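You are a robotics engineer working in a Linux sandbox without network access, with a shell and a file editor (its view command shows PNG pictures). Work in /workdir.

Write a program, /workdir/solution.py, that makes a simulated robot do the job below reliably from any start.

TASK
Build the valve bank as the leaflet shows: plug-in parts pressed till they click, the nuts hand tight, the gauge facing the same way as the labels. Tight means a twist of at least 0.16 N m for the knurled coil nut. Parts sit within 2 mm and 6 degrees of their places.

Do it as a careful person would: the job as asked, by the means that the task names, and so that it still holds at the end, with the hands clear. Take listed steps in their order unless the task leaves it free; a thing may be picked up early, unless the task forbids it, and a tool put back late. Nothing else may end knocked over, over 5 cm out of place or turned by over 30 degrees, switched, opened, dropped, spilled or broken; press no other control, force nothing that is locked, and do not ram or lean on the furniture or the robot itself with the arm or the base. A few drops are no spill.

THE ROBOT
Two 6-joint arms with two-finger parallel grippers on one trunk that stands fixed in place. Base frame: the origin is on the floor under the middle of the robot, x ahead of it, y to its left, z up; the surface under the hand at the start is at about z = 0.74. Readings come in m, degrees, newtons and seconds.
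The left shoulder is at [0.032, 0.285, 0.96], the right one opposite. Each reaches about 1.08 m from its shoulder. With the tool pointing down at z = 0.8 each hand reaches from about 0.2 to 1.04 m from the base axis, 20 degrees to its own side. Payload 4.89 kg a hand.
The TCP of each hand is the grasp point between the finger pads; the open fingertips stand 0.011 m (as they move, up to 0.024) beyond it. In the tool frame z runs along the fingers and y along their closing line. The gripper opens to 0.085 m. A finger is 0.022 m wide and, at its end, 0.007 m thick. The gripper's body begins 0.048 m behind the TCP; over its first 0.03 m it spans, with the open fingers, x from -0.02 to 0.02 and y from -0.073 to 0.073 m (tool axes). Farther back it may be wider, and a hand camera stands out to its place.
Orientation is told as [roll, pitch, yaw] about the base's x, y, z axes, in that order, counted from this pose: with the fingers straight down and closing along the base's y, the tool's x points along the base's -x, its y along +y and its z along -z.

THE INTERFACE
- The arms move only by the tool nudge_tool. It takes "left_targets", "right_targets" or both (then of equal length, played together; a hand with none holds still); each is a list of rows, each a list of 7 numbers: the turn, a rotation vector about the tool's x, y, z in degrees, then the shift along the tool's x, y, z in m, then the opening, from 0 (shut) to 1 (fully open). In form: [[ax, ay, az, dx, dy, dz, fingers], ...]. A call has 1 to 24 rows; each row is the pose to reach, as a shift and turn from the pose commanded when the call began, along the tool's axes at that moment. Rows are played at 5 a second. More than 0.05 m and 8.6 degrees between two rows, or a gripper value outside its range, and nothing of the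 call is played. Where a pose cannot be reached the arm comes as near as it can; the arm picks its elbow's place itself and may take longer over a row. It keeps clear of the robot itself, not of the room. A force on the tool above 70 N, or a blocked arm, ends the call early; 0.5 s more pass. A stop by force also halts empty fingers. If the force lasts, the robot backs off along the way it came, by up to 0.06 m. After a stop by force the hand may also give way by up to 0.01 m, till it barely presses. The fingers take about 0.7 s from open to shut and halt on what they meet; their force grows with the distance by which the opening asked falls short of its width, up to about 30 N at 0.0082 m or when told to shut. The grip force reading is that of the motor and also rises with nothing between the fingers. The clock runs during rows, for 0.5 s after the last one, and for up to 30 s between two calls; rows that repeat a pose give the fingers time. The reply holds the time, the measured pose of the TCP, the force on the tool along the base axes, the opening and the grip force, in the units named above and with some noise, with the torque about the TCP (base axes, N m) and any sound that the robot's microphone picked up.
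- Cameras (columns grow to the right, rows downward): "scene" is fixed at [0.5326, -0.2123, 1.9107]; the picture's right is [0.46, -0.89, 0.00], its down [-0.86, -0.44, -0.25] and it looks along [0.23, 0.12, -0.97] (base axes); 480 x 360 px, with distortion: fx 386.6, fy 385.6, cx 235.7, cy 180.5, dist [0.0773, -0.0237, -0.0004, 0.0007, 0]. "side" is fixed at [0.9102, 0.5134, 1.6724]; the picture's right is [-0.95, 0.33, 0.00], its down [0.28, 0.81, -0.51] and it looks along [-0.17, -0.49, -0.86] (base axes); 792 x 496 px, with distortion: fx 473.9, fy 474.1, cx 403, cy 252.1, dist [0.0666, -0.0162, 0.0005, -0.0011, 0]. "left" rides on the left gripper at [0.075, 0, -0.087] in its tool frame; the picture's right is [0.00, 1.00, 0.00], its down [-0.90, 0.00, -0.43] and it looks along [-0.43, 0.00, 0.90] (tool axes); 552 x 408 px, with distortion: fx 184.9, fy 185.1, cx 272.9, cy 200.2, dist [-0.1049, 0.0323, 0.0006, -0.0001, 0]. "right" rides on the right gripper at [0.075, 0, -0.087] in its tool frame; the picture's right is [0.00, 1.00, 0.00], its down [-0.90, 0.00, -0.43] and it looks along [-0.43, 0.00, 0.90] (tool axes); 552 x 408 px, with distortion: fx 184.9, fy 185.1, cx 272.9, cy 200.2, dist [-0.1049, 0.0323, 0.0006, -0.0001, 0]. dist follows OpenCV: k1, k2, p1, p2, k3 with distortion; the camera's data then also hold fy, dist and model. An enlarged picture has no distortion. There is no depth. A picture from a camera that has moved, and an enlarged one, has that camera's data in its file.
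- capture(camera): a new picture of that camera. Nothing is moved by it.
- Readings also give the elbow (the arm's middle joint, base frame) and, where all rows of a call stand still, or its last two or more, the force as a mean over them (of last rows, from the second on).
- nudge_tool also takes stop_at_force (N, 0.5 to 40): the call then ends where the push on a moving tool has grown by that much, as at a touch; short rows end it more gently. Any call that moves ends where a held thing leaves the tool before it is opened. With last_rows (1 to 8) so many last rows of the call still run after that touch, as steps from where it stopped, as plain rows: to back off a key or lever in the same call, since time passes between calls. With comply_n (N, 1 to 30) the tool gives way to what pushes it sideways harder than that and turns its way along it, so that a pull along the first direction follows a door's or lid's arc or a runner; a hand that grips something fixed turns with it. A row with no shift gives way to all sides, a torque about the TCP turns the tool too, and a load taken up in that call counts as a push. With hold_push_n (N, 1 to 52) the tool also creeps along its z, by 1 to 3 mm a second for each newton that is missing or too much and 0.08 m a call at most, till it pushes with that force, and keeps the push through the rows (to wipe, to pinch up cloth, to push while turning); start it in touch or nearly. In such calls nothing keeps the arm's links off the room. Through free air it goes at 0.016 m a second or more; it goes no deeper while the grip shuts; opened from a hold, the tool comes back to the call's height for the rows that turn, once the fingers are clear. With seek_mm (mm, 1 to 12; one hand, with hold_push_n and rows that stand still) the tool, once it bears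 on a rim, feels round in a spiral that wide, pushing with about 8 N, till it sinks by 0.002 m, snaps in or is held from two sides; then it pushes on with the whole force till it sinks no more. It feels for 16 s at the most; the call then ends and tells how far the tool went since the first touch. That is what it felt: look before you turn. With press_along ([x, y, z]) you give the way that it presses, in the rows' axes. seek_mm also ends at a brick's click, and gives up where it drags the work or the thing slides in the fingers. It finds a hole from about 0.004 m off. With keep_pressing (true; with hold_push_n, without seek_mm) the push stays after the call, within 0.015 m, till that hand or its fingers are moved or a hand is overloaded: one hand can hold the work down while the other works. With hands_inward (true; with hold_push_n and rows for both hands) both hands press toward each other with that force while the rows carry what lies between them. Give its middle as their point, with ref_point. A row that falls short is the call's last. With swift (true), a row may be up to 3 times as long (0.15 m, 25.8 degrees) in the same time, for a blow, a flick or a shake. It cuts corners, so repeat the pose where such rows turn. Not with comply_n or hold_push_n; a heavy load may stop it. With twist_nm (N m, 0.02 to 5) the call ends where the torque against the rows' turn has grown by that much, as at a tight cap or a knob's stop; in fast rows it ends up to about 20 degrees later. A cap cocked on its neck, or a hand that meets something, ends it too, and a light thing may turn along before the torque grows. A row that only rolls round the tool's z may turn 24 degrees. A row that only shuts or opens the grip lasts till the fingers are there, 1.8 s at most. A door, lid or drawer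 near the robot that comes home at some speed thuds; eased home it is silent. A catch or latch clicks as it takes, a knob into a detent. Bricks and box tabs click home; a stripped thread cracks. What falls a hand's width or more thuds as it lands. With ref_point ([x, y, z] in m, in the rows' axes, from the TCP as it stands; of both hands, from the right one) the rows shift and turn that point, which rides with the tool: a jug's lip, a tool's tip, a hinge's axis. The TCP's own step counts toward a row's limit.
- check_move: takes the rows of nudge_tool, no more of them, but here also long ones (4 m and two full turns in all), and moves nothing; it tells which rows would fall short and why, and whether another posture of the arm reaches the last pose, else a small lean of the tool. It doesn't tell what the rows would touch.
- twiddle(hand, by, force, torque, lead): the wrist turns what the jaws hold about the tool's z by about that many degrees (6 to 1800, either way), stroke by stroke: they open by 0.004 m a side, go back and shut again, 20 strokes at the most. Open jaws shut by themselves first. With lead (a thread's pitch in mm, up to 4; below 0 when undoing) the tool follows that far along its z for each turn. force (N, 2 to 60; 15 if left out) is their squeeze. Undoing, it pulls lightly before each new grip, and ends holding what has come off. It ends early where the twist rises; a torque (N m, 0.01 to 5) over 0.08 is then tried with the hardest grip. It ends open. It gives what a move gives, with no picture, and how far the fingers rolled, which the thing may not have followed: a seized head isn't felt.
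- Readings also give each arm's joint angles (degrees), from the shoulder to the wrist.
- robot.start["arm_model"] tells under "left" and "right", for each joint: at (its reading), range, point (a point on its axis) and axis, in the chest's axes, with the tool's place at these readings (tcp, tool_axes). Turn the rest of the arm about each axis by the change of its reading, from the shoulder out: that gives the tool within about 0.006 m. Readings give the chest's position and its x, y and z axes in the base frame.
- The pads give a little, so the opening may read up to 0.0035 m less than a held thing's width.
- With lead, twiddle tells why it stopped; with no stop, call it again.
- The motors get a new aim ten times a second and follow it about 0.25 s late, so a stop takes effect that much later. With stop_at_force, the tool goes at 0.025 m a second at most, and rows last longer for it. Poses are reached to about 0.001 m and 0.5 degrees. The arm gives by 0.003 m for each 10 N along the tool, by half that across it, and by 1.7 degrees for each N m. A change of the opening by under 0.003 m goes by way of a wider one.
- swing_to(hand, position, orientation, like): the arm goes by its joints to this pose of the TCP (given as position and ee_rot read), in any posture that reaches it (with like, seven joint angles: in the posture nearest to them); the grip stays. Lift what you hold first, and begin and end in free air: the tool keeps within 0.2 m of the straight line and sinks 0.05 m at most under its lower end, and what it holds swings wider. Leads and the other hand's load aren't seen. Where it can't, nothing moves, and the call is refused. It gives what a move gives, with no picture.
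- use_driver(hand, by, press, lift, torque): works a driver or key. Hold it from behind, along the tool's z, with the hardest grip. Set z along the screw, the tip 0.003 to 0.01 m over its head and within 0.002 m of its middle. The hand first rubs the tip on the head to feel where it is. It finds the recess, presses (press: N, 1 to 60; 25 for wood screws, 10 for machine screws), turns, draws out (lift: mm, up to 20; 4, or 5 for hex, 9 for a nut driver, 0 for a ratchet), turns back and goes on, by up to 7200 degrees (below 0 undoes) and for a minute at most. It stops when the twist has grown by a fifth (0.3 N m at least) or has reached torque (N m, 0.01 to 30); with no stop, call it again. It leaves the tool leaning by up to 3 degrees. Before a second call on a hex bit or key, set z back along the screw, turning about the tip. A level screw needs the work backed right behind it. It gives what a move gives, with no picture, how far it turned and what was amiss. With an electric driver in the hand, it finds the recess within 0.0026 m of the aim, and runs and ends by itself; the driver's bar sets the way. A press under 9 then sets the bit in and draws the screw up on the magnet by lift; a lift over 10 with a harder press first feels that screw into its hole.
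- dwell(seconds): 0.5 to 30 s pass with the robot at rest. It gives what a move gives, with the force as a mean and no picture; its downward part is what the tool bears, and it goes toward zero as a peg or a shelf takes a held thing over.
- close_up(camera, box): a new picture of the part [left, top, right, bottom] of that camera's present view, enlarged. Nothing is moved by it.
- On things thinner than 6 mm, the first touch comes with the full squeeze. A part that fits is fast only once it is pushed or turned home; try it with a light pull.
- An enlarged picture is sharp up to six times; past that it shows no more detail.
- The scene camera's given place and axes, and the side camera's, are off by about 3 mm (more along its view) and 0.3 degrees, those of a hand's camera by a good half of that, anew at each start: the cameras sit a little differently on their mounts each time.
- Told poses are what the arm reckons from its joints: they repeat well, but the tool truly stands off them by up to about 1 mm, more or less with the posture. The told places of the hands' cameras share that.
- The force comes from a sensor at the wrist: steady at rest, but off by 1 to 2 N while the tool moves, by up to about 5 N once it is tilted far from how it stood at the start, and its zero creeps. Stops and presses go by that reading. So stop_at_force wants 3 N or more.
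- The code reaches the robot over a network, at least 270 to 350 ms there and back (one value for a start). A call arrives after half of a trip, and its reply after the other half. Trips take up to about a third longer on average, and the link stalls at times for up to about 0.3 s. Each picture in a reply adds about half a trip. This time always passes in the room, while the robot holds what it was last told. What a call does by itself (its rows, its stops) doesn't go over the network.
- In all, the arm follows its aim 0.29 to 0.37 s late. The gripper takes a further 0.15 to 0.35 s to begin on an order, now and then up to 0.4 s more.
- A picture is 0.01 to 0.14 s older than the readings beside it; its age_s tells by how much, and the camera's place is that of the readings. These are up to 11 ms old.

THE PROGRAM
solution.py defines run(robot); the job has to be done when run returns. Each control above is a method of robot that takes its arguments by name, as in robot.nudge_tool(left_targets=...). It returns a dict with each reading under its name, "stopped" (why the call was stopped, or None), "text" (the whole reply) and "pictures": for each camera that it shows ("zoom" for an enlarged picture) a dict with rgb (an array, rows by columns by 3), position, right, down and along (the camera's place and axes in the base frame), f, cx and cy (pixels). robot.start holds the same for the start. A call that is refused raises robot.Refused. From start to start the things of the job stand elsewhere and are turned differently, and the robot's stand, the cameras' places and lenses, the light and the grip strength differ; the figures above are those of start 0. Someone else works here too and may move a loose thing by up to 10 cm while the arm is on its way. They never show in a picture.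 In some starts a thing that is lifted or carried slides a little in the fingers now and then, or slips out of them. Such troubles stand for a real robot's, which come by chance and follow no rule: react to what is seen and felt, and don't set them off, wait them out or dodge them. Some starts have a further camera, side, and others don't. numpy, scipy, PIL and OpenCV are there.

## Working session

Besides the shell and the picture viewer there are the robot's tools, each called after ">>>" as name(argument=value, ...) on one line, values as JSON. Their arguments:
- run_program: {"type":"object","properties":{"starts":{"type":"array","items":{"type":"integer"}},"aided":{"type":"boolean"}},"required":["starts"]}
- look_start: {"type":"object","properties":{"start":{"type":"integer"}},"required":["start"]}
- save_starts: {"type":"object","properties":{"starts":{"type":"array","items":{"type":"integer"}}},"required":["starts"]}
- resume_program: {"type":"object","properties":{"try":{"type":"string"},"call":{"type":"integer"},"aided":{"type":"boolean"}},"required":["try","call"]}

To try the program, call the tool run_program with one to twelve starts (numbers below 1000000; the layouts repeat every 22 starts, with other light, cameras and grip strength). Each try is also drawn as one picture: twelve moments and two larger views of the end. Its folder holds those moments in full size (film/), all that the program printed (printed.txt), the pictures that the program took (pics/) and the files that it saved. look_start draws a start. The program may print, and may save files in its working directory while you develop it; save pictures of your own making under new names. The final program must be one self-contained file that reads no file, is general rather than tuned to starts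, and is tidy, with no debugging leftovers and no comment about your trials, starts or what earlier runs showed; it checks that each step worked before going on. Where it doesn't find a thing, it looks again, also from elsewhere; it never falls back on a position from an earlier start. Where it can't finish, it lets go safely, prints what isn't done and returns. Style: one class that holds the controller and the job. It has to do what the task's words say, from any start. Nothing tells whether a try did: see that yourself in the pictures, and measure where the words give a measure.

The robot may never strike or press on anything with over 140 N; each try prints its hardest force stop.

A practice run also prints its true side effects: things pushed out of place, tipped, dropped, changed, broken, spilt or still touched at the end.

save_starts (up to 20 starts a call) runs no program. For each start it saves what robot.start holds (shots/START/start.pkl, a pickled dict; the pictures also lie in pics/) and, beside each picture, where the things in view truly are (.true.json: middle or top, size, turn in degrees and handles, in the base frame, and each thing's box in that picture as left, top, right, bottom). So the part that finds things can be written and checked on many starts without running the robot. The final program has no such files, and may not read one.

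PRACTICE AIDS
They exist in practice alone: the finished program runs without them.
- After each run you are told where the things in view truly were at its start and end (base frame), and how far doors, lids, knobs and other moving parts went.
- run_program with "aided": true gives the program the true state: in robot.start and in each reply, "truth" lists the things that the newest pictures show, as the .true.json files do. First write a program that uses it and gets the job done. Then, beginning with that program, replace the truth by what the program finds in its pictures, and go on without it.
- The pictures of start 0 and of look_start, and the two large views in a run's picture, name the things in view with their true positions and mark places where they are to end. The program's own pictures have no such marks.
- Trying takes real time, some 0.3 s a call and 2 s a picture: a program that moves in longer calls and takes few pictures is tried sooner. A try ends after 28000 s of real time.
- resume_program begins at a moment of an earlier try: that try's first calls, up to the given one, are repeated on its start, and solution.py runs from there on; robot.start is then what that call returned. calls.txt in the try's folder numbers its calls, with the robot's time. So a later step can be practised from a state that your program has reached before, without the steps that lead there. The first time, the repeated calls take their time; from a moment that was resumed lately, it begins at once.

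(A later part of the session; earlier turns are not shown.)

```bash
cd /workdir && cat src/e_find.py src/f_plan.py
```

```text
# ---------------------------------------------------------------- telling things by colour and outline

HUES = {"wood": (22, 38, 0.3), "red": (-15, 12, 0.45), "orange": (12, 29, 0.6), "brass": (38, 50, 0.35),
        "yellow": (50, 66, 0.42), "green": (100, 160, 0.45), "blue": (223, 250, 0.45)}
PAINT = {name: number for number, name in enumerate(["hidden", "metal", "bench", "white", "dark", *HUES])}


def bench_colour(views):
    """The colour that one camera gives the grey bench, which fills most of its views."""
    pixels = np.vstack([view.rgb[::4, ::4].reshape(-1, 3) for view in views]).astype(float) + 1
    tints = pixels / pixels.mean(1, keepdims=True)
    return np.median(pixels[length(tints - np.median(tints, 0)) < 0.06], 0)


def paints(view, bench):
    """The number of the paint in each pixel."""
    balanced = cv2.GaussianBlur((view.rgb / bench).astype(np.float32), (0, 0), 0.8)
    hue, saturation, value = cv2.split(cv2.cvtColor(balanced, cv2.COLOR_RGB2HSV))
    found = np.select([value < 0.58, saturation > 0.3, value > 1.33, value > 0.68],
                      [PAINT[name] for name in ("dark", "metal", "white", "bench")], PAINT["metal"]).astype(np.uint8)
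    for name, (low, high, least) in HUES.items():
        dimmest = 0.45 if name == "wood" else 0.3
        found[((hue - low) % 360 < high - low) & (saturation > least) & (value > dimmest)] = PAINT[name]
    for form, pose in view.blockers:
        found[silhouette(view, form, pose, 3)] = PAINT["hidden"]
    return found


def render(view, form, pose, corner=(0, 0), size=None):
    """The paints of a shape as the view would show them, in a window of the picture."""
    canvas = np.zeros(tuple(view.size if size is None else size)[::-1], np.uint8)
    solids = [carry(pose, corners) for corners in form.corners]
    for number in np.argsort([-length(corners.mean(0) - view.eye) for corners in solids]):
        if ((solids[number] - view.eye) @ view.pose[:3, 2]).min() > 0.01:
            outline = cv2.convexHull(((project(view, solids[number]) - corner) * 16).astype(np.int32))
            cv2.fillConvexPoly(canvas, outline, PAINT[form.colours[number]], shift=4)
    return canvas


def grown(mask, pixels):
    disc = cv2.getStructuringElement(cv2.MORPH_ELLIPSE, (2 * abs(pixels) + 1,) * 2)
    return (cv2.dilate if pixels > 0 else cv2.erode)(mask.astype(np.uint8), disc) > 0


def silhouette(view, form, pose, margin=0):
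    return grown(render(view, form, pose), margin)


def on_level(view, pixels, height):
    """Where the pixels' lines of sight meet a level plane."""
    rays = np.concatenate([(pixels - view.centre) / view.focal, np.ones_like(pixels[..., :1])], -1) @ view.pose[:3, :3].T
    return view.eye + rays * (height - view.eye[2]) / np.minimum(rays[..., 2:], -1e-3)


def match(view, paint, form, pose, leeway=(0, 0)):
    """Slides the shape over its level, by up to so many pixels, to where the paints suit it best.

    Returns that pose and how well they suit, up to 1.
    """
    middle = carry(pose, form.middle)
    rim = int(max(2, 3 * MM * view.focal[0] / ((middle - view.eye) @ view.pose[:3, 2])))
    outline = project(view, carry(pose, form.hull))
    corner = np.floor(outline.min(0)).astype(int) - rim - 2
    size = np.minimum(np.ceil(outline.max(0)).astype(int) + rim + 3 - corner, 2 * view.size)
    drawn = render(view, form, pose, corner, size)
    outside = ~grown(drawn, 1)
    leeway = np.array(leeway, int)
    window = cv2.warpAffine(paint, np.hstack([np.eye(2), (leeway - corner)[:, None]]), tuple(size + 2 * leeway),
                            flags=cv2.INTER_NEAREST, borderValue=PAINT["metal"])
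    numbers, areas = np.unique(drawn[drawn > PAINT["metal"]], return_counts=True)
    weights = np.zeros(len(PAINT))
    weights[numbers] = areas ** -0.3 / (areas ** 0.7).sum()
    layers = [(0.4 * (window == PAINT["hidden"]) - 0.3 * (window == PAINT["bench"]), weights[drawn])]
    layers += [(window == number, weights[number] * ((drawn == number) - 0.6 * (grown(drawn == number, rim + 1) & outside)))
               for number in numbers]
    merit = sum(cv2.matchTemplate(np.float32(seen), np.float32(wanted), cv2.TM_CCORR) for seen, wanted in layers)
    _, best, _, where = cv2.minMaxLoc(merit)
    place = on_level(view, project(view, middle) + where - leeway, middle[2])
    return moved(pose, place - middle), best


def resting(form, down, place, yaw=0):
    """The shape's pose with this side down and its middle above the place."""
    up = -unit(down)
    pose = turn(Z, yaw) @ inverse(frame(Y if abs(up[1]) < 0.7 else Z, up))
    return moved(pose, place - [*carry(pose, form.middle)[:2], carry(pose, form.hull)[:, 2].min()])


def mosaic(views, height):
    """The paints of all views laid out on a level, and a view from far above that shows them so."""
    plan = Record(pose=frame(-X, -Z, (0.88, -0.15, height + 20)), size=np.array([640, 320]), focal=np.full(2, 8000.0))
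    plan.eye, plan.centre = plan.pose[:3, 3], plan.size / 2
    points = on_level(plan, np.indices(plan.size).T.astype(float), height)
    paint, nearest = np.full(points.shape[:2], PAINT["metal"], np.uint8), np.full(points.shape[:2], np.inf)
    for view in views:
        seen = cv2.remap(view.paint, project(view, points).astype(np.float32), None, cv2.INTER_NEAREST)
        distance = np.where(seen > 0, length(points - view.eye), np.inf)
        paint, nearest = np.where(distance < nearest, seen, paint), np.minimum(distance, nearest)
    return plan, paint


def showing(views, form, pose, share=0.9):
    """The views that show at least that share of the shape."""
    outline = carry(pose, form.hull)
    return [view for view in views if in_picture(view, project(view, outline), 3).mean() > share
            and unblocked(view, outline[::7]).mean() > 0.7]


def find_fixture(views, form, base, level, yaws):
    """The pose of a large thing whose origin is at the height base and whose paints lie near the level."""
    plan, paint = mosaic(views, level)
    if "wood" in form.colours:
        paint[paint == PAINT["orange"]] = PAINT["wood"]
    start = shift(*plan.eye[:2], base)
    pose, suits = best_of(match(plan, paint, form, start @ turn(Z, yaw), plan.size / 2) for yaw in yaws)
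    pose, share = fit(views, form, pose, (8, 8, 0, 0, 0, 4), reaches=(12, 8, 6, 4, 3, 2))
    return pose if suits > 0.25 and share > 0.35 else None


def follow_fixture(views, form, pose):
    """The pose of a loose wooden fixture, which is sought afresh if it doesn't show where it was."""
    views = showing(views, form, pose, 0.3)
    if not views or fit(views, form, pose, (1, 1, 0, 0, 0, 0.5), reaches=(3, 2))[1] > 0.35:
        return pose
    found = find_fixture(views, form, TABLE, TABLE + 0.015, range(-90, 90, 6))
    return pose if found is None else found


def find_leaflet(views, manifold):
    """The leaflet's pose, from the long white edge on which it stands."""
    plan, paint = mosaic(views, TABLE)
    white = np.float32((paint == PAINT["white"]) & ~silhouette(plan, MANIFOLD, manifold, 10))
    strip, found = shape(("white", box((0, 20), (-210, 210), (0, 1))), spacing=20), []
    for yaw in range(-45, 46, 2):
        pose = shift(*plan.eye[:2], TABLE) @ turn(Z, yaw)
        behind, before = (render(plan, strip, pose @ shift(x), plan.centre - 100, (200, 200)) > 0 for x in (0, -0.02))
        _, best, _, where = cv2.minMaxLoc(cv2.filter2D(white, -1, np.float32(behind) - before, borderType=0))
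        found.append((best / behind.sum(), yaw, on_level(plan, np.array(where), TABLE)))
    suits, yaw, place = max(found, key=lambda entry: entry[0])
    pose, share = fit(views, LEAFLET, shift(*place) @ turn(Z, yaw), (5, 20, 0, 0, 0, 2), reaches=(20, 12, 8, 6, 4, 3))
    return pose if suits > 0.2 and share > 0.35 else None


def unexplained(view, things):
    """The view's paints, with those hidden that these things account for."""
    paint = view.paint.copy()
    for form, pose in things:
        drawn = render(view, form, pose)
        for number in np.unique(drawn[drawn > 0]):
            shown = PAINT["white"] if number == PAINT["metal"] else number
            paint[grown(drawn == number, 4) & (paint == shown)] = PAINT["metal"]
        if form is LEAFLET:
            paint[grown(drawn, 3)] = PAINT["hidden"]
    return np.where(paint == PAINT["wood"], np.uint8(PAINT["orange"]), paint)


def patches(view, paint, name):
    """The middle of each patch of one paint that may belong to a part, and how far it spreads, in pixels."""
    per_mm = MM * view.focal[0] / (view.eye[2] - TABLE)
    core = grown(paint == PAINT[name], -max(1, round((5 if name in ("dark", "white") else 1) * per_mm)))
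    _, _, boxes, middles = cv2.connectedComponentsWithStats(core.astype(np.uint8))
    return [(middle, max(width, height) / 2) for (_, _, width, height, area), middle in zip(boxes[1:], middles[1:])
            if area > 6 * per_mm ** 2 and max(width, height) < 130 * per_mm]


def standing_places(view, pixel, supports):
    """Where a part that shows in the pixel may stand: on the table or on one of the (shape, pose) supports."""
    places = []
    for form, pose in supports:
        level = carry(pose, form.corners[-1 if form is RACK else 0])[:, 2].max()
        place = on_level(view, pixel, level + 0.008)
        if depth_in(form, carry(inverse(pose), np.array([*place[:2], level - 0.013]))) > -0.006:
            places.append(place - [0, 0, 0.008])
    return places + [on_level(view, pixel, TABLE + 0.012) - [0, 0, 0.012]]


def judge(views, kind, pose, spread):
    """Fits a part to the views that show it. Its merit tells how well both its edges and its paints suit them."""
    form = SHAPES[kind]
    views = showing(views, form, pose)
    pose, share = fit(views, form, pose, spread, reaches=(8, 6, 4, 3, 2))
    suits = np.mean([match(view, view.loose, form, pose, (1, 1))[1] for view in views] or [0])
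    return Record(kind=kind, pose=pose, merit=share ** 1.5 * max(suits, 0) ** 0.5, share=share, suits=suits)


def guesses(view, kind, supports):
    """The resting poses of this kind of part that suit the view's patches of paint best."""
    form = SHAPES[kind]
    for middle, spread in [patch for name in KINDS[kind].paints for patch in patches(view, view.loose, name)]:
        for place, (down, period) in product(standing_places(view, middle, supports), KINDS[kind].rests):
            leeway = [min(spread, 40) + form.radius * view.focal[0] / length(place - view.eye)] * 2
            pose, suits = best_of(match(view, view.loose, form, resting(form, down, place, yaw), leeway)
                                  for yaw in range(0, period, 15))
            if suits > 0.3:
                yield pose


def overlap(a, b):
    """How deep two (shape, pose) things reach into each other."""
    if length(carry(a[1], a[0].middle) - carry(b[1], b[0].middle)) > a[0].radius + b[0].radius:
        return 0
    return max(depth_in(one[0], carry(inverse(one[1]) @ other[1], np.vstack([other[0].skin, other[0].middle]))).max()
               for one, other in ((a, b), (b, a)))


def things_of(parts):
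    return [(SHAPES[part.kind], part.pose) for part in parts]


def spot(views, wanted, fixed):
    """Finds loose parts, at most those in the list of wanted kinds, around and on the fixed (shape, pose) things."""
    supports = [thing for thing in fixed if any(thing[0] is form for form in (MANIFOLD, RACK, HOLDER))]
    parts, wanted = [], list(wanted)
    for least in (0.55, 0.3):
        for view in views:
            view.loose = unexplained(view, fixed + things_of(parts))
        found = [judge(views, kind, pose, (3, 3, 0, 0, 0, 8))
                 for view, kind in product(views, sorted(set(wanted))) for pose in guesses(view, kind, supports)]
        if least > 0.5: spot.all = found
        for part in sorted(found, key=lambda part: -part.merit - 0.1 * part.pose[2, 2]):
            if part.merit > least and part.kind in wanted and all(
                    overlap(*things_of([part]), other) < 1.4 * MM for other in fixed + things_of(parts)):
                parts.append(part)
                wanted.remove(part.kind)
    return parts


# ---------------------------------------------------------------- keeping clear of things

Trouble = RuntimeError
MAP_CORNER, MAP_SIZE = np.array([0.4, -1.0]), np.array([1000, 1750])
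FITS = [Record(room=9, slack=6 * MM, cost=0), Record(room=5, slack=5 * MM, cost=0.15),
        Record(room=3, slack=3.5 * MM, cost=0.45), Record(room=1, slack=2 * MM, cost=1.3)]
TRAVEL_ROOM, ARM_RADIUS = 15, 45
HOVER = 0.045
ROW_SHIFT, ROW_TURN = 0.04, 8


def cells(points):
    return np.clip(np.round((points[..., :2] - MAP_CORNER) / MM).astype(int), 0, MAP_SIZE - 1)


def height_maps(things):
    """For each margin in mm, the height in each 1 mm cell of the (shape, pose) things widened by that margin."""
    heights = np.full(MAP_SIZE, TABLE, np.float32)
    for form, pose in things:
        extra = 8 * MM if form is LEAFLET else 0
        for corners, planes in zip(form.corners, form.planes):
            corners, planes = carry(pose, corners), planes @ inverse(pose)
            low, high = cells(corners.min(0) - extra), cells(corners.max(0) + extra) + 1
            places = np.mgrid[low[0]:high[0], low[1]:high[1]].transpose(1, 2, 0) * MM + MAP_CORNER
            rise = np.where(np.abs(planes[:, 2]) < 1e-4, 1e-4, planes[:, 2])
            levels = (extra - places @ planes[:, :2].T - planes[:, 3]) / rise
            top, window = levels[..., rise > 0].min(-1), heights[low[0]:high[0], low[1]:high[1]]
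            np.maximum(window, top, out=window, where=top >= levels[..., rise < 0].max(-1))
    maps, reached = {0: heights}, 0
    for room in sorted([tier.room for tier in FITS] + [TRAVEL_ROOM, ARM_RADIUS]):
        outline = cv2.MORPH_RECT if room == ARM_RADIUS else cv2.MORPH_ELLIPSE
        maps[room] = cv2.dilate(maps[reached], cv2.getStructuringElement(outline, (2 * (room - reached) + 1,) * 2))
        reached = room
    return maps


def height_over(heights, points):
    return points[..., 2] - heights[tuple(np.moveaxis(cells(points), -1, 0))]


@lru_cache(maxsize=None)
def gripper_points(gap_mm):
    form = gripper(gap_mm)
    return np.vstack([form.hull, form.points[::2], form.skin])


def arm_clear(maps, hand, pose):
    arm = posture(hand, pose)
    forearm_end = arm.knuckle + WRIST_ASIDE * arm.outer
    links = [(arm.wrist + 0.04 * pose[:3, 2], arm.wrist - 0.03 * pose[:3, 2]), (arm.wrist, arm.knuckle - 0.03 * arm.outward),
             (arm.knuckle, forearm_end + 0.03 * arm.outer), (forearm_end, arm.elbow)]
    return height_over(maps[ARM_RADIUS], np.vstack([np.linspace(a, b, 8) for a, b in links])).min() > (ARM_RADIUS + 10) * MM


def hand_clear(maps, pose, gap, room):
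    """Whether the gripper has that much room beside it, and beneath all but its fingers."""
    points = gripper_points(round(gap / MM))
    beneath = np.where(points[:, 2] > tip_reach(gap) - 0.03, 0, room * MM)
    return (height_over(maps[room], carry(pose, points)) > beneath).all()


def way_out(pose):
    """The steepest way up that runs along the finger pads."""
    return unit(Z - pose[2, 1] * pose[:3, 1])


def best_fit(maps, hand, poses, width):
    """The roomiest of the FITS with which the fingers can open at all these tool poses and leave the first."""
    poses = [*poses, moved(poses[0], 0.02 * way_out(poses[0]))]
    if all(arm_clear(maps, hand, pose) for pose in poses):
        for tier in FITS:
            if all(hand_clear(maps, pose, gap, tier.room) for pose in poses for gap in (width + 2 * tier.slack, width)):
                return tier
    return None


def easiest(maps, options, width):
    """Of several lists of tool poses, the one that a hand can best take: that hand, the poses and the fingers' slack."""
    ranked = [(np.mean(angle_of(-poses[0][2, 2]) / 20 + np.maximum(1 - arm.bend / 25, 0) + np.abs(arm.roll) / 900), hand, poses)
              for poses, hand in product(options, SIDES) for arm in [posture(hand, np.array(poses))]
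              if reachable(hand, np.array([*poses, moved(poses[0], HOVER * Z)])).all()]
    for _, hand, poses in sorted(ranked, key=lambda entry: entry[0]):
        if tier := best_fit(maps, hand, poses[::3] + poses[-1:], width):
            return hand, poses, tier.slack
    raise Trouble("no hand has room there")


def widest_stroke(maps, seat):
    """The hand, the tool poses and the fingers' slack for the best stroke that turns a nut at this seat."""
    choices = grips([Y], 25.6, 7.5 * Z, 4.5, LEANS[:5], aside=6.5)
    for span in (176, 128, 88, 48):
        with suppress(Trouble):
            return easiest(maps, [[seat @ turn(Z, middle + span / 2 - angle) @ grip.pose for angle in range(0, span + 1, ROW_TURN)]
                                  for grip in choices for middle in range(-60, 61, 15)], 0.0256)
    raise Trouble("no hand has room to turn the nut")


def straight(a, b, step=ROW_SHIFT, degrees=ROW_TURN):
    """The poses after a on the straight way to b."""
    count = int(max(length((b - a)[:3, 3]) / step, length(rotation_between(a, b)) / degrees)) + 1
    return [blend(a, b, share) for share in np.arange(1, count + 1) / count]


def glide(hand, a, b):
    """Like straight, but the way round that the arm's last joint allows."""
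    rolls = posture(hand, np.array([a, b])).roll

    def poses(count):
        return [with_roll(hand, frame(Y, (a + (b - a) * share)[:3, 2], (a + (b - a) * share)[:3, 3]),
                          np.interp(share, (0, 1), rolls)) for share in np.linspace(0, 1, count + 1)]

    rough = poses(8)
    turning = max(length(rotation_between(*pair)) for pair in zip(rough, rough[1:])) * 8
    return poses(int(max(length((b - a)[:3, 3]) / ROW_SHIFT, turning / ROW_TURN) * 1.05) + 1)[1:]


def route(maps, hand, start, goal, gap, load=np.zeros((0, 3))):
    """A free way for the tool: up, across over all loose things and down. load holds points of what it carries."""
    points = np.vstack([gripper_points(round(gap / MM)), load])
    lowest = TABLE + (0.08 if length((goal - start)[:2, 3]) > 0.03 else 0)

    def via(end, level, inward):
        return moved(end, Z * max(level - carry(end, points)[:, 2].min(), 0) - inward * posture(hand, end).ahead)

    def free(poses, room, beneath):
        return reachable(hand, np.array(poses), 7).all() and all(
            height_over(maps[room], carry(pose, points)).min() > beneath and arm_clear(maps, hand, pose) for pose in poses)

    @lru_cache(maxsize=None)
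    def leaves(number, level, inward):
        end = (start, goal)[number]
        above = via(end, level, inward)
        return free([above], TRAVEL_ROOM, 0.01) and (not inward or free(straight(end, above, 5 * MM), 3, 0))

    pulls = (0, 0.02, 0.05, 0.1, 0.2)
    for level, first, second in sorted(product(lowest + np.arange(0, 0.25, 0.015), pulls, pulls), key=sum):
        if leaves(0, level, first) and leaves(1, level, second):
            a, b = via(start, level, first), via(goal, level, second)
            across = glide(hand, a, b)
            if free(across + [blend(p, q, 0.5) for p, q in zip([a] + across, across)], TRAVEL_ROOM, 0.01):
                return [*straight(start, a), a, *across, b, *straight(b, goal)]
    return None


# ---------------------------------------------------------------- planning a part's way to its place

def free_places(maps, area):
    """A few places within the area's corners with room to set a part down, those that both arms reach first."""
    inside = cv2.fillConvexPoly(np.zeros(MAP_SIZE, np.uint8), cv2.convexHull(cells(area)[:, ::-1].astype(np.int32)), 1)
    room = cv2.distanceTransform(np.uint8(maps[0] < TABLE + MM), cv2.DIST_L2, 3)[::10, ::10] * MM
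    inland = cv2.distanceTransform(inside, cv2.DIST_L2, 3)[::10, ::10] * MM
    places = np.indices(room.shape).transpose(1, 2, 0) * 0.01 + MAP_CORNER
    left, right = (np.maximum(length(places - SHOULDER[:2] * [1, side]) - 0.85, 0) for side in SIDES.values())
    merit = np.where((room > 0.045) & (inland > 0), np.minimum(room, 0.08) + np.minimum(inland, 0.05) - right - left / 2, -np.inf)
    chosen = []
    while len(chosen) < 5 and np.isfinite(merit.max()):
        chosen.append(places[np.unravel_index(merit.argmax(), merit.shape)])
        merit[length(places - chosen[-1]) < 0.08] = -np.inf
    return [np.array([*place, TABLE]) for place in chosen]


def stopovers(kind, places, hole=None):
    """The poses in which a part may be set down on its way. The gauge may also stand loosely in its hole."""
    shunned = {"gasket": [1], "coil": [0, None], "nut": [0, None], "silencer": [1, 0.5], "coupling": [1, 0.5, 1],
               "gauge": [0, None, None, None]}
    stops = [Record(pose=resting(SHAPES[kind], down, place, yaw), cost=cost + 0.03 * number, seat=False, level=True)
             for (down, period), cost in zip(KINDS[kind].rests, shunned.get(kind, [0, 0.3, 0.3])) if cost is not None
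             for number, place in enumerate(places) for yaw in range(0, period, 20)]
    if kind == "gauge" and hole is not None:
        stops += [Record(pose=hole @ shift(z=5 * MM) @ turn(Z, yaw), cost=0.6, seat=False, level=False) for yaw in range(15, 360, 15)]
    return stops


def distinct(places):
    return [place for number, place in enumerate(places) if all(length((place - other)[:2]) > 0.06 for other in places[:number])]


def seatings(kind, seat):
    """The poses in which a part may be let go at its seat."""
    lift = {"gasket": 2 * MM, "nut": 8 * MM}.get(kind, 0)
    return [Record(pose=seat @ shift(z=lift) @ turn(Z, yaw), cost=0, seat=True) for yaw in range(0, 360, KINDS[kind].symmetry)]


def likenesses(part):
    """The poses that the part could equally be said to have."""
    poses = [part.pose]
    if part.kind in ("gasket", "coil", "nut"):
        middle = SHAPES[part.kind].middle
        poses.append(part.pose @ shift(*middle) @ turn(X, 180) @ shift(*-middle))
    if abs(part.pose[2, 2]) < 0.7 and KINDS[part.kind].symmetry < 90:
        poses = [pose @ turn(Z, wrap(np.degrees(np.arctan2(pose[2, 1], pose[2, 0])), 15)) for pose in poses]
    return [Record(pose=pose, cost=0, seat=False) for pose in poses]


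def stroke(kind, stop):
    """The poses that the part takes in the fingers at this stop: a nut is given its first turn on the stem."""
    return [stop.pose @ turn(Z, -angle) for angle in ((0, 30, 60, 90) if stop.seat and kind == "nut" else (0,))]


def grip_costs(kind, stop, hand, tool, failures):
    """How much each grip is to be shunned at a stop, before the things around are reckoned with."""
    choices = KINDS[kind].grips
    tools = np.array(stroke(kind, stop))[:, None] @ np.array([grip.pose for grip in choices])
    raised = shift(z=HOVER + stop.seat * KINDS[kind].entry / 2) @ tools[:1]
    both = np.concatenate([tools, raised])
    tilt, arm = angle_of(-tools[0, :, 2, 2]), posture(hand, both)
    costs = stop.cost + (tilt / 45) ** 2 * (1 if stop.seat else 0.5) + np.array([grip.cost for grip in choices]) / 2
    costs += (np.maximum(1 - arm.bend.min(0) / 32, 0) + 0.1 * (arm.roll[0] / 90) ** 2 + 0.2 * (arm.lean[0] / 45) ** 2)
    if tool is not None:
        costs += 0.001 * angle_of((tools[0, :, :3, 1] @ tool[:3, 1])) + 0.1 * (length(tools[0, :, :3, 3] - tool[:3, 3]) > 0.08)
    for pose in (pose for other, pose in failures if other == hand):
        alike = (tools[0, :, :3, :3] * pose[:3, :3]).sum((1, 2)) > 1 + 2 * np.cos(np.radians(18))
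        costs += 0.35 * alike * (length(tools[0, :, :2, 3] - pose[:2, 3]) < 0.04)
    level = stop.seat or np.abs(tools[0, :, 2, 1]) < 0.22
    return np.where(reachable(hand, both).all(0) & (tilt < 58) & level, costs, np.inf)


def plan(maps, part, goals, between, tools, failures=()):
    """The first move on the best way that brings a part to one of the goals, by way of the stops between if need be.

    Grips are tested against the things around only once they lie on the best way. tools holds each hand's pose,
    failures the hands and tool poses with which something has gone wrong.
    """
    starts, choices, form = likenesses(part), KINDS[part.kind].grips, SHAPES[part.kind]
    stops, hands = starts + between + goals, list(SIDES)
    costs = np.array([np.concatenate([grip_costs(part.kind, stop, hand, tools[hand] if number < len(starts) else None, failures)
                                      for hand in hands]) for number, stop in enumerate(stops)], np.float32)
    fits = {}
    for _ in range(4000):
        reached = np.where(np.arange(len(stops)) < len(starts), 0, np.inf).astype(np.float32)
        layers = []
        for _ in range(4):
            holding = reached[:, None] + costs
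            arriving = holding.min(0) + costs + 1
            reached = arriving.min(1)
            layers.append((holding, arriving, reached[-len(goals):].min()))
            if min(layer[2] for layer in layers) <= reached.min() + 1:
                break
        last = int(np.argmin([layer[2] for layer in layers]))
        if np.isinf(layers[last][2]):
            return None
        target, moves = len(stops) - len(goals) + layers[last][1][-len(goals):].min(1).argmin(), []
        for holding, arriving, _ in layers[last::-1]:
            hold = arriving[target].argmin()
            moves.insert(0, (holding[:, hold].argmin(), hold, target))
            target = moves[0][0]
        untested = [(stop, hold) for source, hold, target in moves for stop in (source, target) if (stop, hold) not in fits]
        for stop, hold in untested:
            grip = choices[hold % len(choices)]
            poses = [pose @ grip.pose for pose in stroke(part.kind, stops[stop])]
            fits[stop, hold] = best_fit(maps, hands[hold // len(choices)], poses, grip.width)
            costs[stop, hold] += fits[stop, hold].cost if fits[stop, hold] else np.inf
        if untested:
            continue
        source, hold, target = moves[0]
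        hand, grip = hands[hold // len(choices)], choices[hold % len(choices)]
        ends = [shift(z=HOVER) @ stops[stop].pose @ grip.pose for stop in (source, target)]
        if route(maps, hand, *ends, grip.width, carry(inverse(grip.pose), form.skin)):
            return Record(part=part, hand=hand, grip=grip, source=stops[source].pose, target=stops[target], cost=layers[last][2],
                          taking=fits[source, hold].slack, leaving=fits[target, hold].slack, moves=len(moves))
        costs[target, hold] = np.inf
    return None
```

```bash
cd /workdir && sed -n 1,330p src/g_job.py
```

```text
# ---------------------------------------------------------------- the controller and the job

PARKED = {hand: moved(DOWN, (0.45, 0.58 * side, 1.05)) for hand, side in SIDES.items()}
SURVEY = [(0.72, 0.08), (0.97, 0.08), (0.97, 0.34), (0.72, 0.34), (0.72, -0.44), (0.72, -0.18), (0.97, -0.18),
          (0.97, -0.44), (0.97, -0.66), (0.72, -0.66)]
SECOND_SURVEY = [(x, y) for y, xs in zip((0.42, 0.2, -0.04, -0.3, -0.54, -0.74), [(0.62, 0.84, 1.08), (1.08, 0.84, 0.62)] * 3)
                 for x in xs]
TIGHT, TIGHTENING_GRIP, LEAD = 0.16, 28, 1.5 * MM


class Assembler:
    """Finds the parts with the hand cameras and fits them to the manifold one by one, checking each."""

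    def __init__(self, robot):
        self.robot, self.reading, self.sounds = robot, robot.start, []
        self.hand = "right"
        self.gaps = dict.fromkeys(SIDES, FULL_GAP)
        self.lenses = {hand: robot.start["pictures"][hand] for hand in SIDES}
        self.offsets = {hand: (camera_pose(self.lenses[hand]) @ inverse(CAMERA) - self.tool(hand))[:3, 3] for hand in SIDES}
        self.mounts, self.bench = dict.fromkeys(SIDES, CAMERA), {}
        self.manifold, self.fixtures, self.area = None, [], None
        self.loose, self.done, self.load, self.suspects, self.failures = [], set(), None, [], []

    # -------- moving

    def tool(self, hand=None):
        hand = hand or self.hand
        pose = shift(*self.reading[hand + "_position"])
        pose[:3, :3] = Rotation.from_euler("xyz", self.reading[hand + "_ee_rot"], degrees=True).as_matrix()
        return pose @ DOWN

    def sense(self, name):
        return np.array(self.reading[f"{self.hand}_{name}"])

    def call(self, control, **arguments):
        self.reading = getattr(self.robot, control)(**arguments)
        self.sounds += re.findall("snap|pop", str(self.reading.get("heard")))

    def play(self, poses, gaps=None, **options):
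        """Takes the tool through the poses. Returns why it was stopped, if it was."""
        gaps = [self.gaps[self.hand]] * len(poses) if gaps is None else gaps
        self.gaps[self.hand] = gaps[-1]
        origins = [self.tool(), *poses]
        for first in range(0, len(poses), 24):
            steps = [inverse(origins[first]) @ pose for pose in poses[first:first + 24]]
            rows = [[*rotation_between(np.eye(4), step).tolist(), *step[:3, 3].tolist(), float(np.clip(gap / FULL_GAP, 0, 1))]
                    for step, gap in zip(steps, gaps[first:])]
            self.call("nudge_tool", **{self.hand + "_targets": rows}, **options)
            if self.reading["stopped"]:
                break
        return self.reading["stopped"]

    def move(self, goal, step=ROW_SHIFT, **options):
        return self.play(straight(self.tool(), goal, step), **options)

    def settle(self, goal, within=0.6 * MM):
        for _ in range(3):
            if length((self.tool() - goal)[:3, 3]) > within or length(rotation_between(self.tool(), goal)) > 0.8:
                self.move(goal)

    def lower(self, goal, step, force=5):
        """Goes to the goal unless something is touched. Returns how far above the goal the tool ended."""
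        self.move(goal, step, stop_at_force=force)
        self.check_grip()
        return (self.tool() - goal)[2, 3]

    def relieve(self, free):
        """Backs off till the tool bears no more than the force that it bore when free."""
        excess = self.sense("wrist_force")[2] - free
        if excess > 3:
            self.move(moved(self.tool(), Z * 0.3 * MM * (excess - 1)))

    def fingers(self, gap):
        self.play([self.tool()], [gap])

    def rise(self, height=HOVER):
        """Leaves along the finger pads, then straight up."""
        start = self.tool()
        aside = moved(start, 0.02 * way_out(start))
        self.play(straight(start, aside, 0.01) + straight(aside, moved(aside, Z * max(height - 0.02, 0))))

    def travel(self, goal, gap=None):
        """Goes to the goal by a free way, with the fingers set to the gap if one is given."""
        maps, load = height_maps(self.things()), np.zeros((0, 3))
        if self.load:
            load = carry(self.load.pose, SHAPES[self.load.kind].skin)
        elif gap is not None and abs(gap - self.gaps[self.hand]) > MM:
            self.fingers(gap)
        for _ in range(3):
            start = self.tool()
            if length((start - goal)[:3, 3]) < 0.012 and length(rotation_between(start, goal)) < 8:
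                return self.settle(goal, 1.5 * MM)
            poses = route(maps, self.hand, start, goal, self.sense("finger_gap"), load)
            if poses is None:
                raise Trouble("there is no free way")
            stopped = self.play(poses)
            self.check_grip()
            if stopped:
                raise Trouble(stopped)
        raise Trouble("the arm falls short")

    def use(self, hand):
        if hand != self.hand:
            self.travel(PARKED[self.hand])
            self.hand = hand

    # -------- seeing

    def seat(self, step):
        return self.manifold @ STEPS[step][1]

    def fixed(self, steps=None):
        """The (shape, pose) of the fixtures and of the parts of these steps, by default those that are done."""
        return self.fixtures + [(SHAPES[STEPS[step][0]], self.seat(step)) for step in (self.done if steps is None else steps)]

    def things(self, but=None):
        return self.fixed() + things_of(part for part in self.loose if part is not but)

    def look(self, point, radius):
        """An enlarged picture of what lies within the radius of the point."""
        lens = self.lenses[self.hand]
        size = np.array(np.shape(lens["rgb"])[1::-1])
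        local = carry(inverse(self.tool() @ CAMERA), point)
        pixel = cv2.projectPoints(local[None], np.zeros(3), np.zeros(3), np.diag([lens["f"], lens["f"], 1.0]),
                                  np.array(lens["dist"], float))[0].ravel() + (lens["cx"], lens["cy"])
        half = np.clip(radius * lens["f"] * length(local) / local[2] ** 2 / size[1], 1 / 12, 0.49) * size
        pixel = np.clip(pixel, half, size - half)
        picture = self.robot.close_up(camera=self.hand, box=[int(edge) for edge in (*(pixel - half), *(pixel + half))])
        picture = picture["pictures"]["zoom"]
        tool = moved(camera_pose(picture) @ inverse(CAMERA), -self.offsets[self.hand])
        view = make_view(picture, tool @ self.mounts[self.hand])
        view.hand, view.tool, view.blockers = self.hand, tool, [(gripper(round(self.sense("finger_gap") / MM)), tool)]
        return view

    def locate(self, view, form, pose, spread, axes=np.eye(4), reaches=(22, 15, 10, 6, 4, 3, 2, 2)):
        """Fits a shape to a close view, minding what else is known to stand in the way."""
        middle = carry(pose, form.middle)
        held = [(SHAPES[self.load.kind], view.tool @ self.load.pose)] if self.load else []
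        near = [(other, place) for other, place in self.things() + held
                if 0.012 * (other is form) < length(carry(place, other.middle) - middle) < form.radius + other.radius + 0.08
                and not (other is form is MANIFOLD)]
        return fit([Record(**{**vars(view), "blockers": view.blockers + near})], form, pose, spread, axes, reaches)

    def look_at(self, form, pose):
        return self.look(carry(pose, form.middle), 1.2 * form.radius + 0.012)

    def measure_mount(self):
        """How the camera truly sits on the gripper, from the open finger pads, and how well they showed."""
        view = self.look(self.tool()[:3, 3], 0.05)
        view.pose, view.eye, view.blockers = CAMERA, CAMERA[:3, 3], []
        pads, share = fit([view], shape(*pad_solids(FULL_GAP), spacing=0.5), np.eye(4), (2, 2, 2, 0.15, 0.15, 0.15),
                          reaches=(14, 10, 6, 4, 3, 2, 2))
        return inverse(pads) @ CAMERA, share

    def overlook(self, place, distance=0.33):
        """A wide view of the bench around the place from above, or None where no camera gets there."""
        point = np.array([*place[:2], TABLE])
        self.use("left" if point[1] > (-0.1 if self.hand == "left" else 0.05) else "right")
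        maps = height_maps(self.things())
        for tilt in range(0, 50, 5):
            pose = turn(Y, -tilt) @ DOWN
            pose = moved(pose, point - distance * (pose @ turn(Y, -9))[:3, 2] - (pose @ CAMERA)[:3, 3])
            if reachable(self.hand, pose, 20) and route(maps, self.hand, self.tool(), pose, FULL_GAP):
                self.travel(pose, FULL_GAP)
                return self.look(point, distance / 2)
        return None

    def survey(self):
        """Calibrates the cameras and finds the fixtures and the loose parts."""
        self.use("left")
        views, mounts = [], {hand: [] for hand in SIDES}
        for place in SURVEY:
            views.append(self.overlook(place))
            mounts[self.hand].append(self.measure_mount())
        for hand in SIDES:
            best = [mount for mount, _ in sorted(mounts[hand], key=lambda found: -found[1])[:3]]
            self.mounts[hand] = min(best, key=lambda mount: sum(length((mount - other)[:3, 3]) for other in best))
            self.bench[hand] = bench_colour([view for view in views if view.hand == hand])
        for view in views:
            view.pose = view.tool @ self.mounts[view.hand]
            view.eye, view.paint = view.pose[:3, 3], paints(view, self.bench[view.hand])
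        if not self.find_fixtures(views):
            views += self.views_of(SECOND_SURVEY)
            if not self.find_fixtures(views):
                raise Trouble("the manifold or the leaflet is nowhere to be seen")
        self.loose = spot(views, self.missing(), self.fixed())
        self.area = np.array([pose[:3, 3] for _, pose in self.things()])

    def find_fixtures(self, views):
        self.manifold = find_fixture(views, MANIFOLD, TABLE + 0.028, TABLE + 0.028, range(-60, 61, 3))
        leaflet = None if self.manifold is None else find_leaflet(views, self.manifold)
        found = [(MANIFOLD, self.manifold), (LEAFLET, leaflet)] + [
            (form, find_fixture(views, form, TABLE, TABLE + level, range(-90, 90, 6)))
            for form, level in ((RACK, 0.012), (HOLDER, 0.018))]
        self.fixtures = [(form, pose) for form, pose in found if pose is not None]
        return leaflet is not None

    def views_of(self, places, distance=0.33):
        views = [view for view in (self.overlook(place, distance) for place in places) if view]
        for view in views:
            view.paint = paints(view, self.bench[view.hand])
        return views

    def missing(self):
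        """The kinds of the parts that are neither fitted nor known to lie somewhere."""
        kinds = Counter(kind for step, (kind, _) in enumerate(STEPS) if step not in self.done)
        return list((kinds - Counter(part.kind for part in self.loose)).elements())

    def search(self, places, distance=0.33):
        """Finds the loose parts around these places afresh."""
        views = self.views_of(places, distance)
        for number, (form, pose) in enumerate(self.fixtures):
            if form is RACK or form is HOLDER:
                self.fixtures[number] = form, follow_fixture(views, form, pose)
        self.loose = [part for part in self.loose if not showing(views, SHAPES[part.kind], part.pose)]
        self.loose += spot(views, self.missing(), self.things())

    def find(self, kind):
        """Looks ever more widely till a part of this kind is known."""
        around = [place[:2] + 0.11 * toward(angle)[:2] for place in self.suspects[-1:] for angle in (90, 0, -90, 180)]
        for places, distance in ((around, 0.26), (SURVEY, 0.33), (SECOND_SURVEY, 0.3)):
            if all(part.kind != kind for part in self.loose):
                self.search(places, distance)
        if all(part.kind != kind for part in self.loose):
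            raise LookupError(f"no {kind} is to be seen")

    # -------- taking and setting down

    def check_grip(self):
        if self.load and self.sense("finger_gap") < min(self.load.grip.width - 6 * MM, 0.6 * self.load.grip.width + 2 * MM):
            kind, self.load = self.load.kind, None
            self.suspects.append(self.tool()[:3, 3])
            raise Trouble(f"the {kind} has slipped out of the fingers")

    def examine(self, part):
        """Measures the part from close by. Returns its pose, or raises Trouble if it isn't there."""
        form = SHAPES[part.kind]
        view = self.look_at(form, part.pose)
        spread = (4, 4, 0.5, 0, 0, 5) if getattr(part, "level", True) else (3, 3, 3, 4, 4, 5)
        starts = [part.pose]
        if KINDS[part.kind].symmetry == 60 and part.pose[2, 2] > 0.9 and not getattr(part, "examined", False):
            starts = [part.pose @ turn(Z, yaw) for yaw in range(-30, 30, 10)]
        pose, share = best_of(self.locate(view, form, start, spread) for start in starts)
        part.examined = True
        if share < 0.45 or share < 0.7 and length((pose - part.pose)[:3, 3]) > 3 * MM:
            raise Trouble(f"the {part.kind} isn't where it was")
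        return pose

    def take(self, move):
        """Picks up the part of a move. Returns False if it lies otherwise than planned for."""
        part, grip = move.part, move.grip
        part.pose = move.source
        self.suspects.append(part.pose[:3, 3])
        self.use(move.hand)
        self.travel(moved(part.pose @ grip.pose, HOVER * Z), grip.width + 2 * move.taking)
        planned, seen = part.pose, self.examine(part)
        if length((seen - planned)[:3, 3]) > 3 * MM or length(rotation_between(planned, seen)) > 4:
            part.pose = moved(seen, Z * (planned - seen)[2, 3] * getattr(part, "level", True))
            return False
        part.pose, goal = seen, seen @ grip.pose
        self.settle(moved(goal, HOVER * Z), 1.5 * MM)
        free = self.sense("wrist_force")[2]
        if self.lower(goal, 5 * MM, 6) > 2.5 * MM:
            raise Trouble(f"the fingers touch something on the way to the {part.kind}")
        if self.reading["stopped"]:
            self.relieve(free - 1.5)
        else:
            self.settle(goal, 0.9 * MM)
        part.pose = self.examine(part)
        pose = squared(inverse(self.tool()) @ part.pose, grip)
        if length(carry(pose @ grip.pose, np.zeros(3))) > 3 * MM:
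            raise Trouble(f"the {part.kind} has moved between the fingers")
        self.fingers(0)
        if not -4.5 * MM < self.sense("finger_gap") - grip.width < 2.5 * MM:
            raise Trouble(f"the fingers haven't closed on the {part.kind} as they should")
        self.loose = [other for other in self.loose if other is not part]
        self.load = Record(kind=part.kind, grip=grip, pose=pose, source=part.pose, taken_at=self.tool(), slack=move.taking)
        self.load.shown, self.load.share = self.seen_in_hand([pose])
        self.rise()
        self.check_grip()
        return True

    def seen_in_hand(self, guesses, view=None):
        form = SHAPES[self.load.kind]
        view = view or self.look_at(form, self.tool() @ guesses[0])
        pose, share = best_of(fit([view], form, view.tool @ guess, (1.5, 0.3, 1.5, 0.3, 3, 0.3), view.tool, (16, 11, 8, 6, 4, 3, 2, 2))
                              for guess in guesses)
        return inverse(view.tool) @ pose, share

    def follow_slip(self):
        """Compares how the part shows in the fingers with how it first did, and allows for any slip."""
        load, form = self.load, SHAPES[self.load.kind]
        view = self.look_at(form, self.tool() @ load.pose)
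        shown, share = self.seen_in_hand([load.shown], view)
        if share < 0.8 * load.share:
            pivot = carry(load.pose, load.grip.centre[:3, 3])
            shown, share = self.seen_in_hand([shown] + [moved(turned(load.shown, Y * angle, pivot), (x * MM, 0, z * MM))
                                              for angle, x, z in product((-12, 0, 12), (-4, 0, 4), (-3, 0, 3, 6))], view)
        if share < 0.6 * load.share:
            raise Trouble(f"the {load.kind} has slipped far in the fingers")
        now, first = (unit(carry(view.tool @ pose, form.hull) - view.eye) for pose in (shown, load.shown))
        if length(now - first).mean() > 0.004:
            load.pose, load.shown = shown @ inverse(load.shown) @ load.pose, shown

    def bring(self, pose, height):
        """Brings the held part to that height above the pose, allowing for any slip on the way."""
        self.travel(moved(pose @ inverse(self.load.pose), height * Z))
        self.follow_slip()
        maps = height_maps(self.things())
        tool = pose @ inverse(self.load.pose)
        if not reachable(self.hand, tool, 7) or not hand_clear(maps, moved(tool, 0.7 * MM * Z), self.load.grip.width, 1):
            raise Trouble(f"the {self.load.kind} has slipped so that the hand has no room")

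    def let_go(self, slack, free):
        self.relieve(free)
        gap, self.load = self.load.grip.width + 2 * slack, None
        self.fingers(gap)
        self.rise()

    def set_down(self, move):
        pose, kind = move.target.pose, self.load.kind
        self.bring(pose, HOVER)
        self.suspects.append(pose[:3, 3])
        goal, free = pose @ inverse(self.load.pose), self.sense("wrist_force")[2]
        self.settle(moved(goal, HOVER * Z), MM)
        if self.lower(moved(goal, 4 * MM * Z), 5 * MM) > 3 * MM:
            raise Trouble(f"something is in the way where the {kind} was to be set down")
        self.lower(moved(goal, -4 * MM * Z), MM, 3)
```

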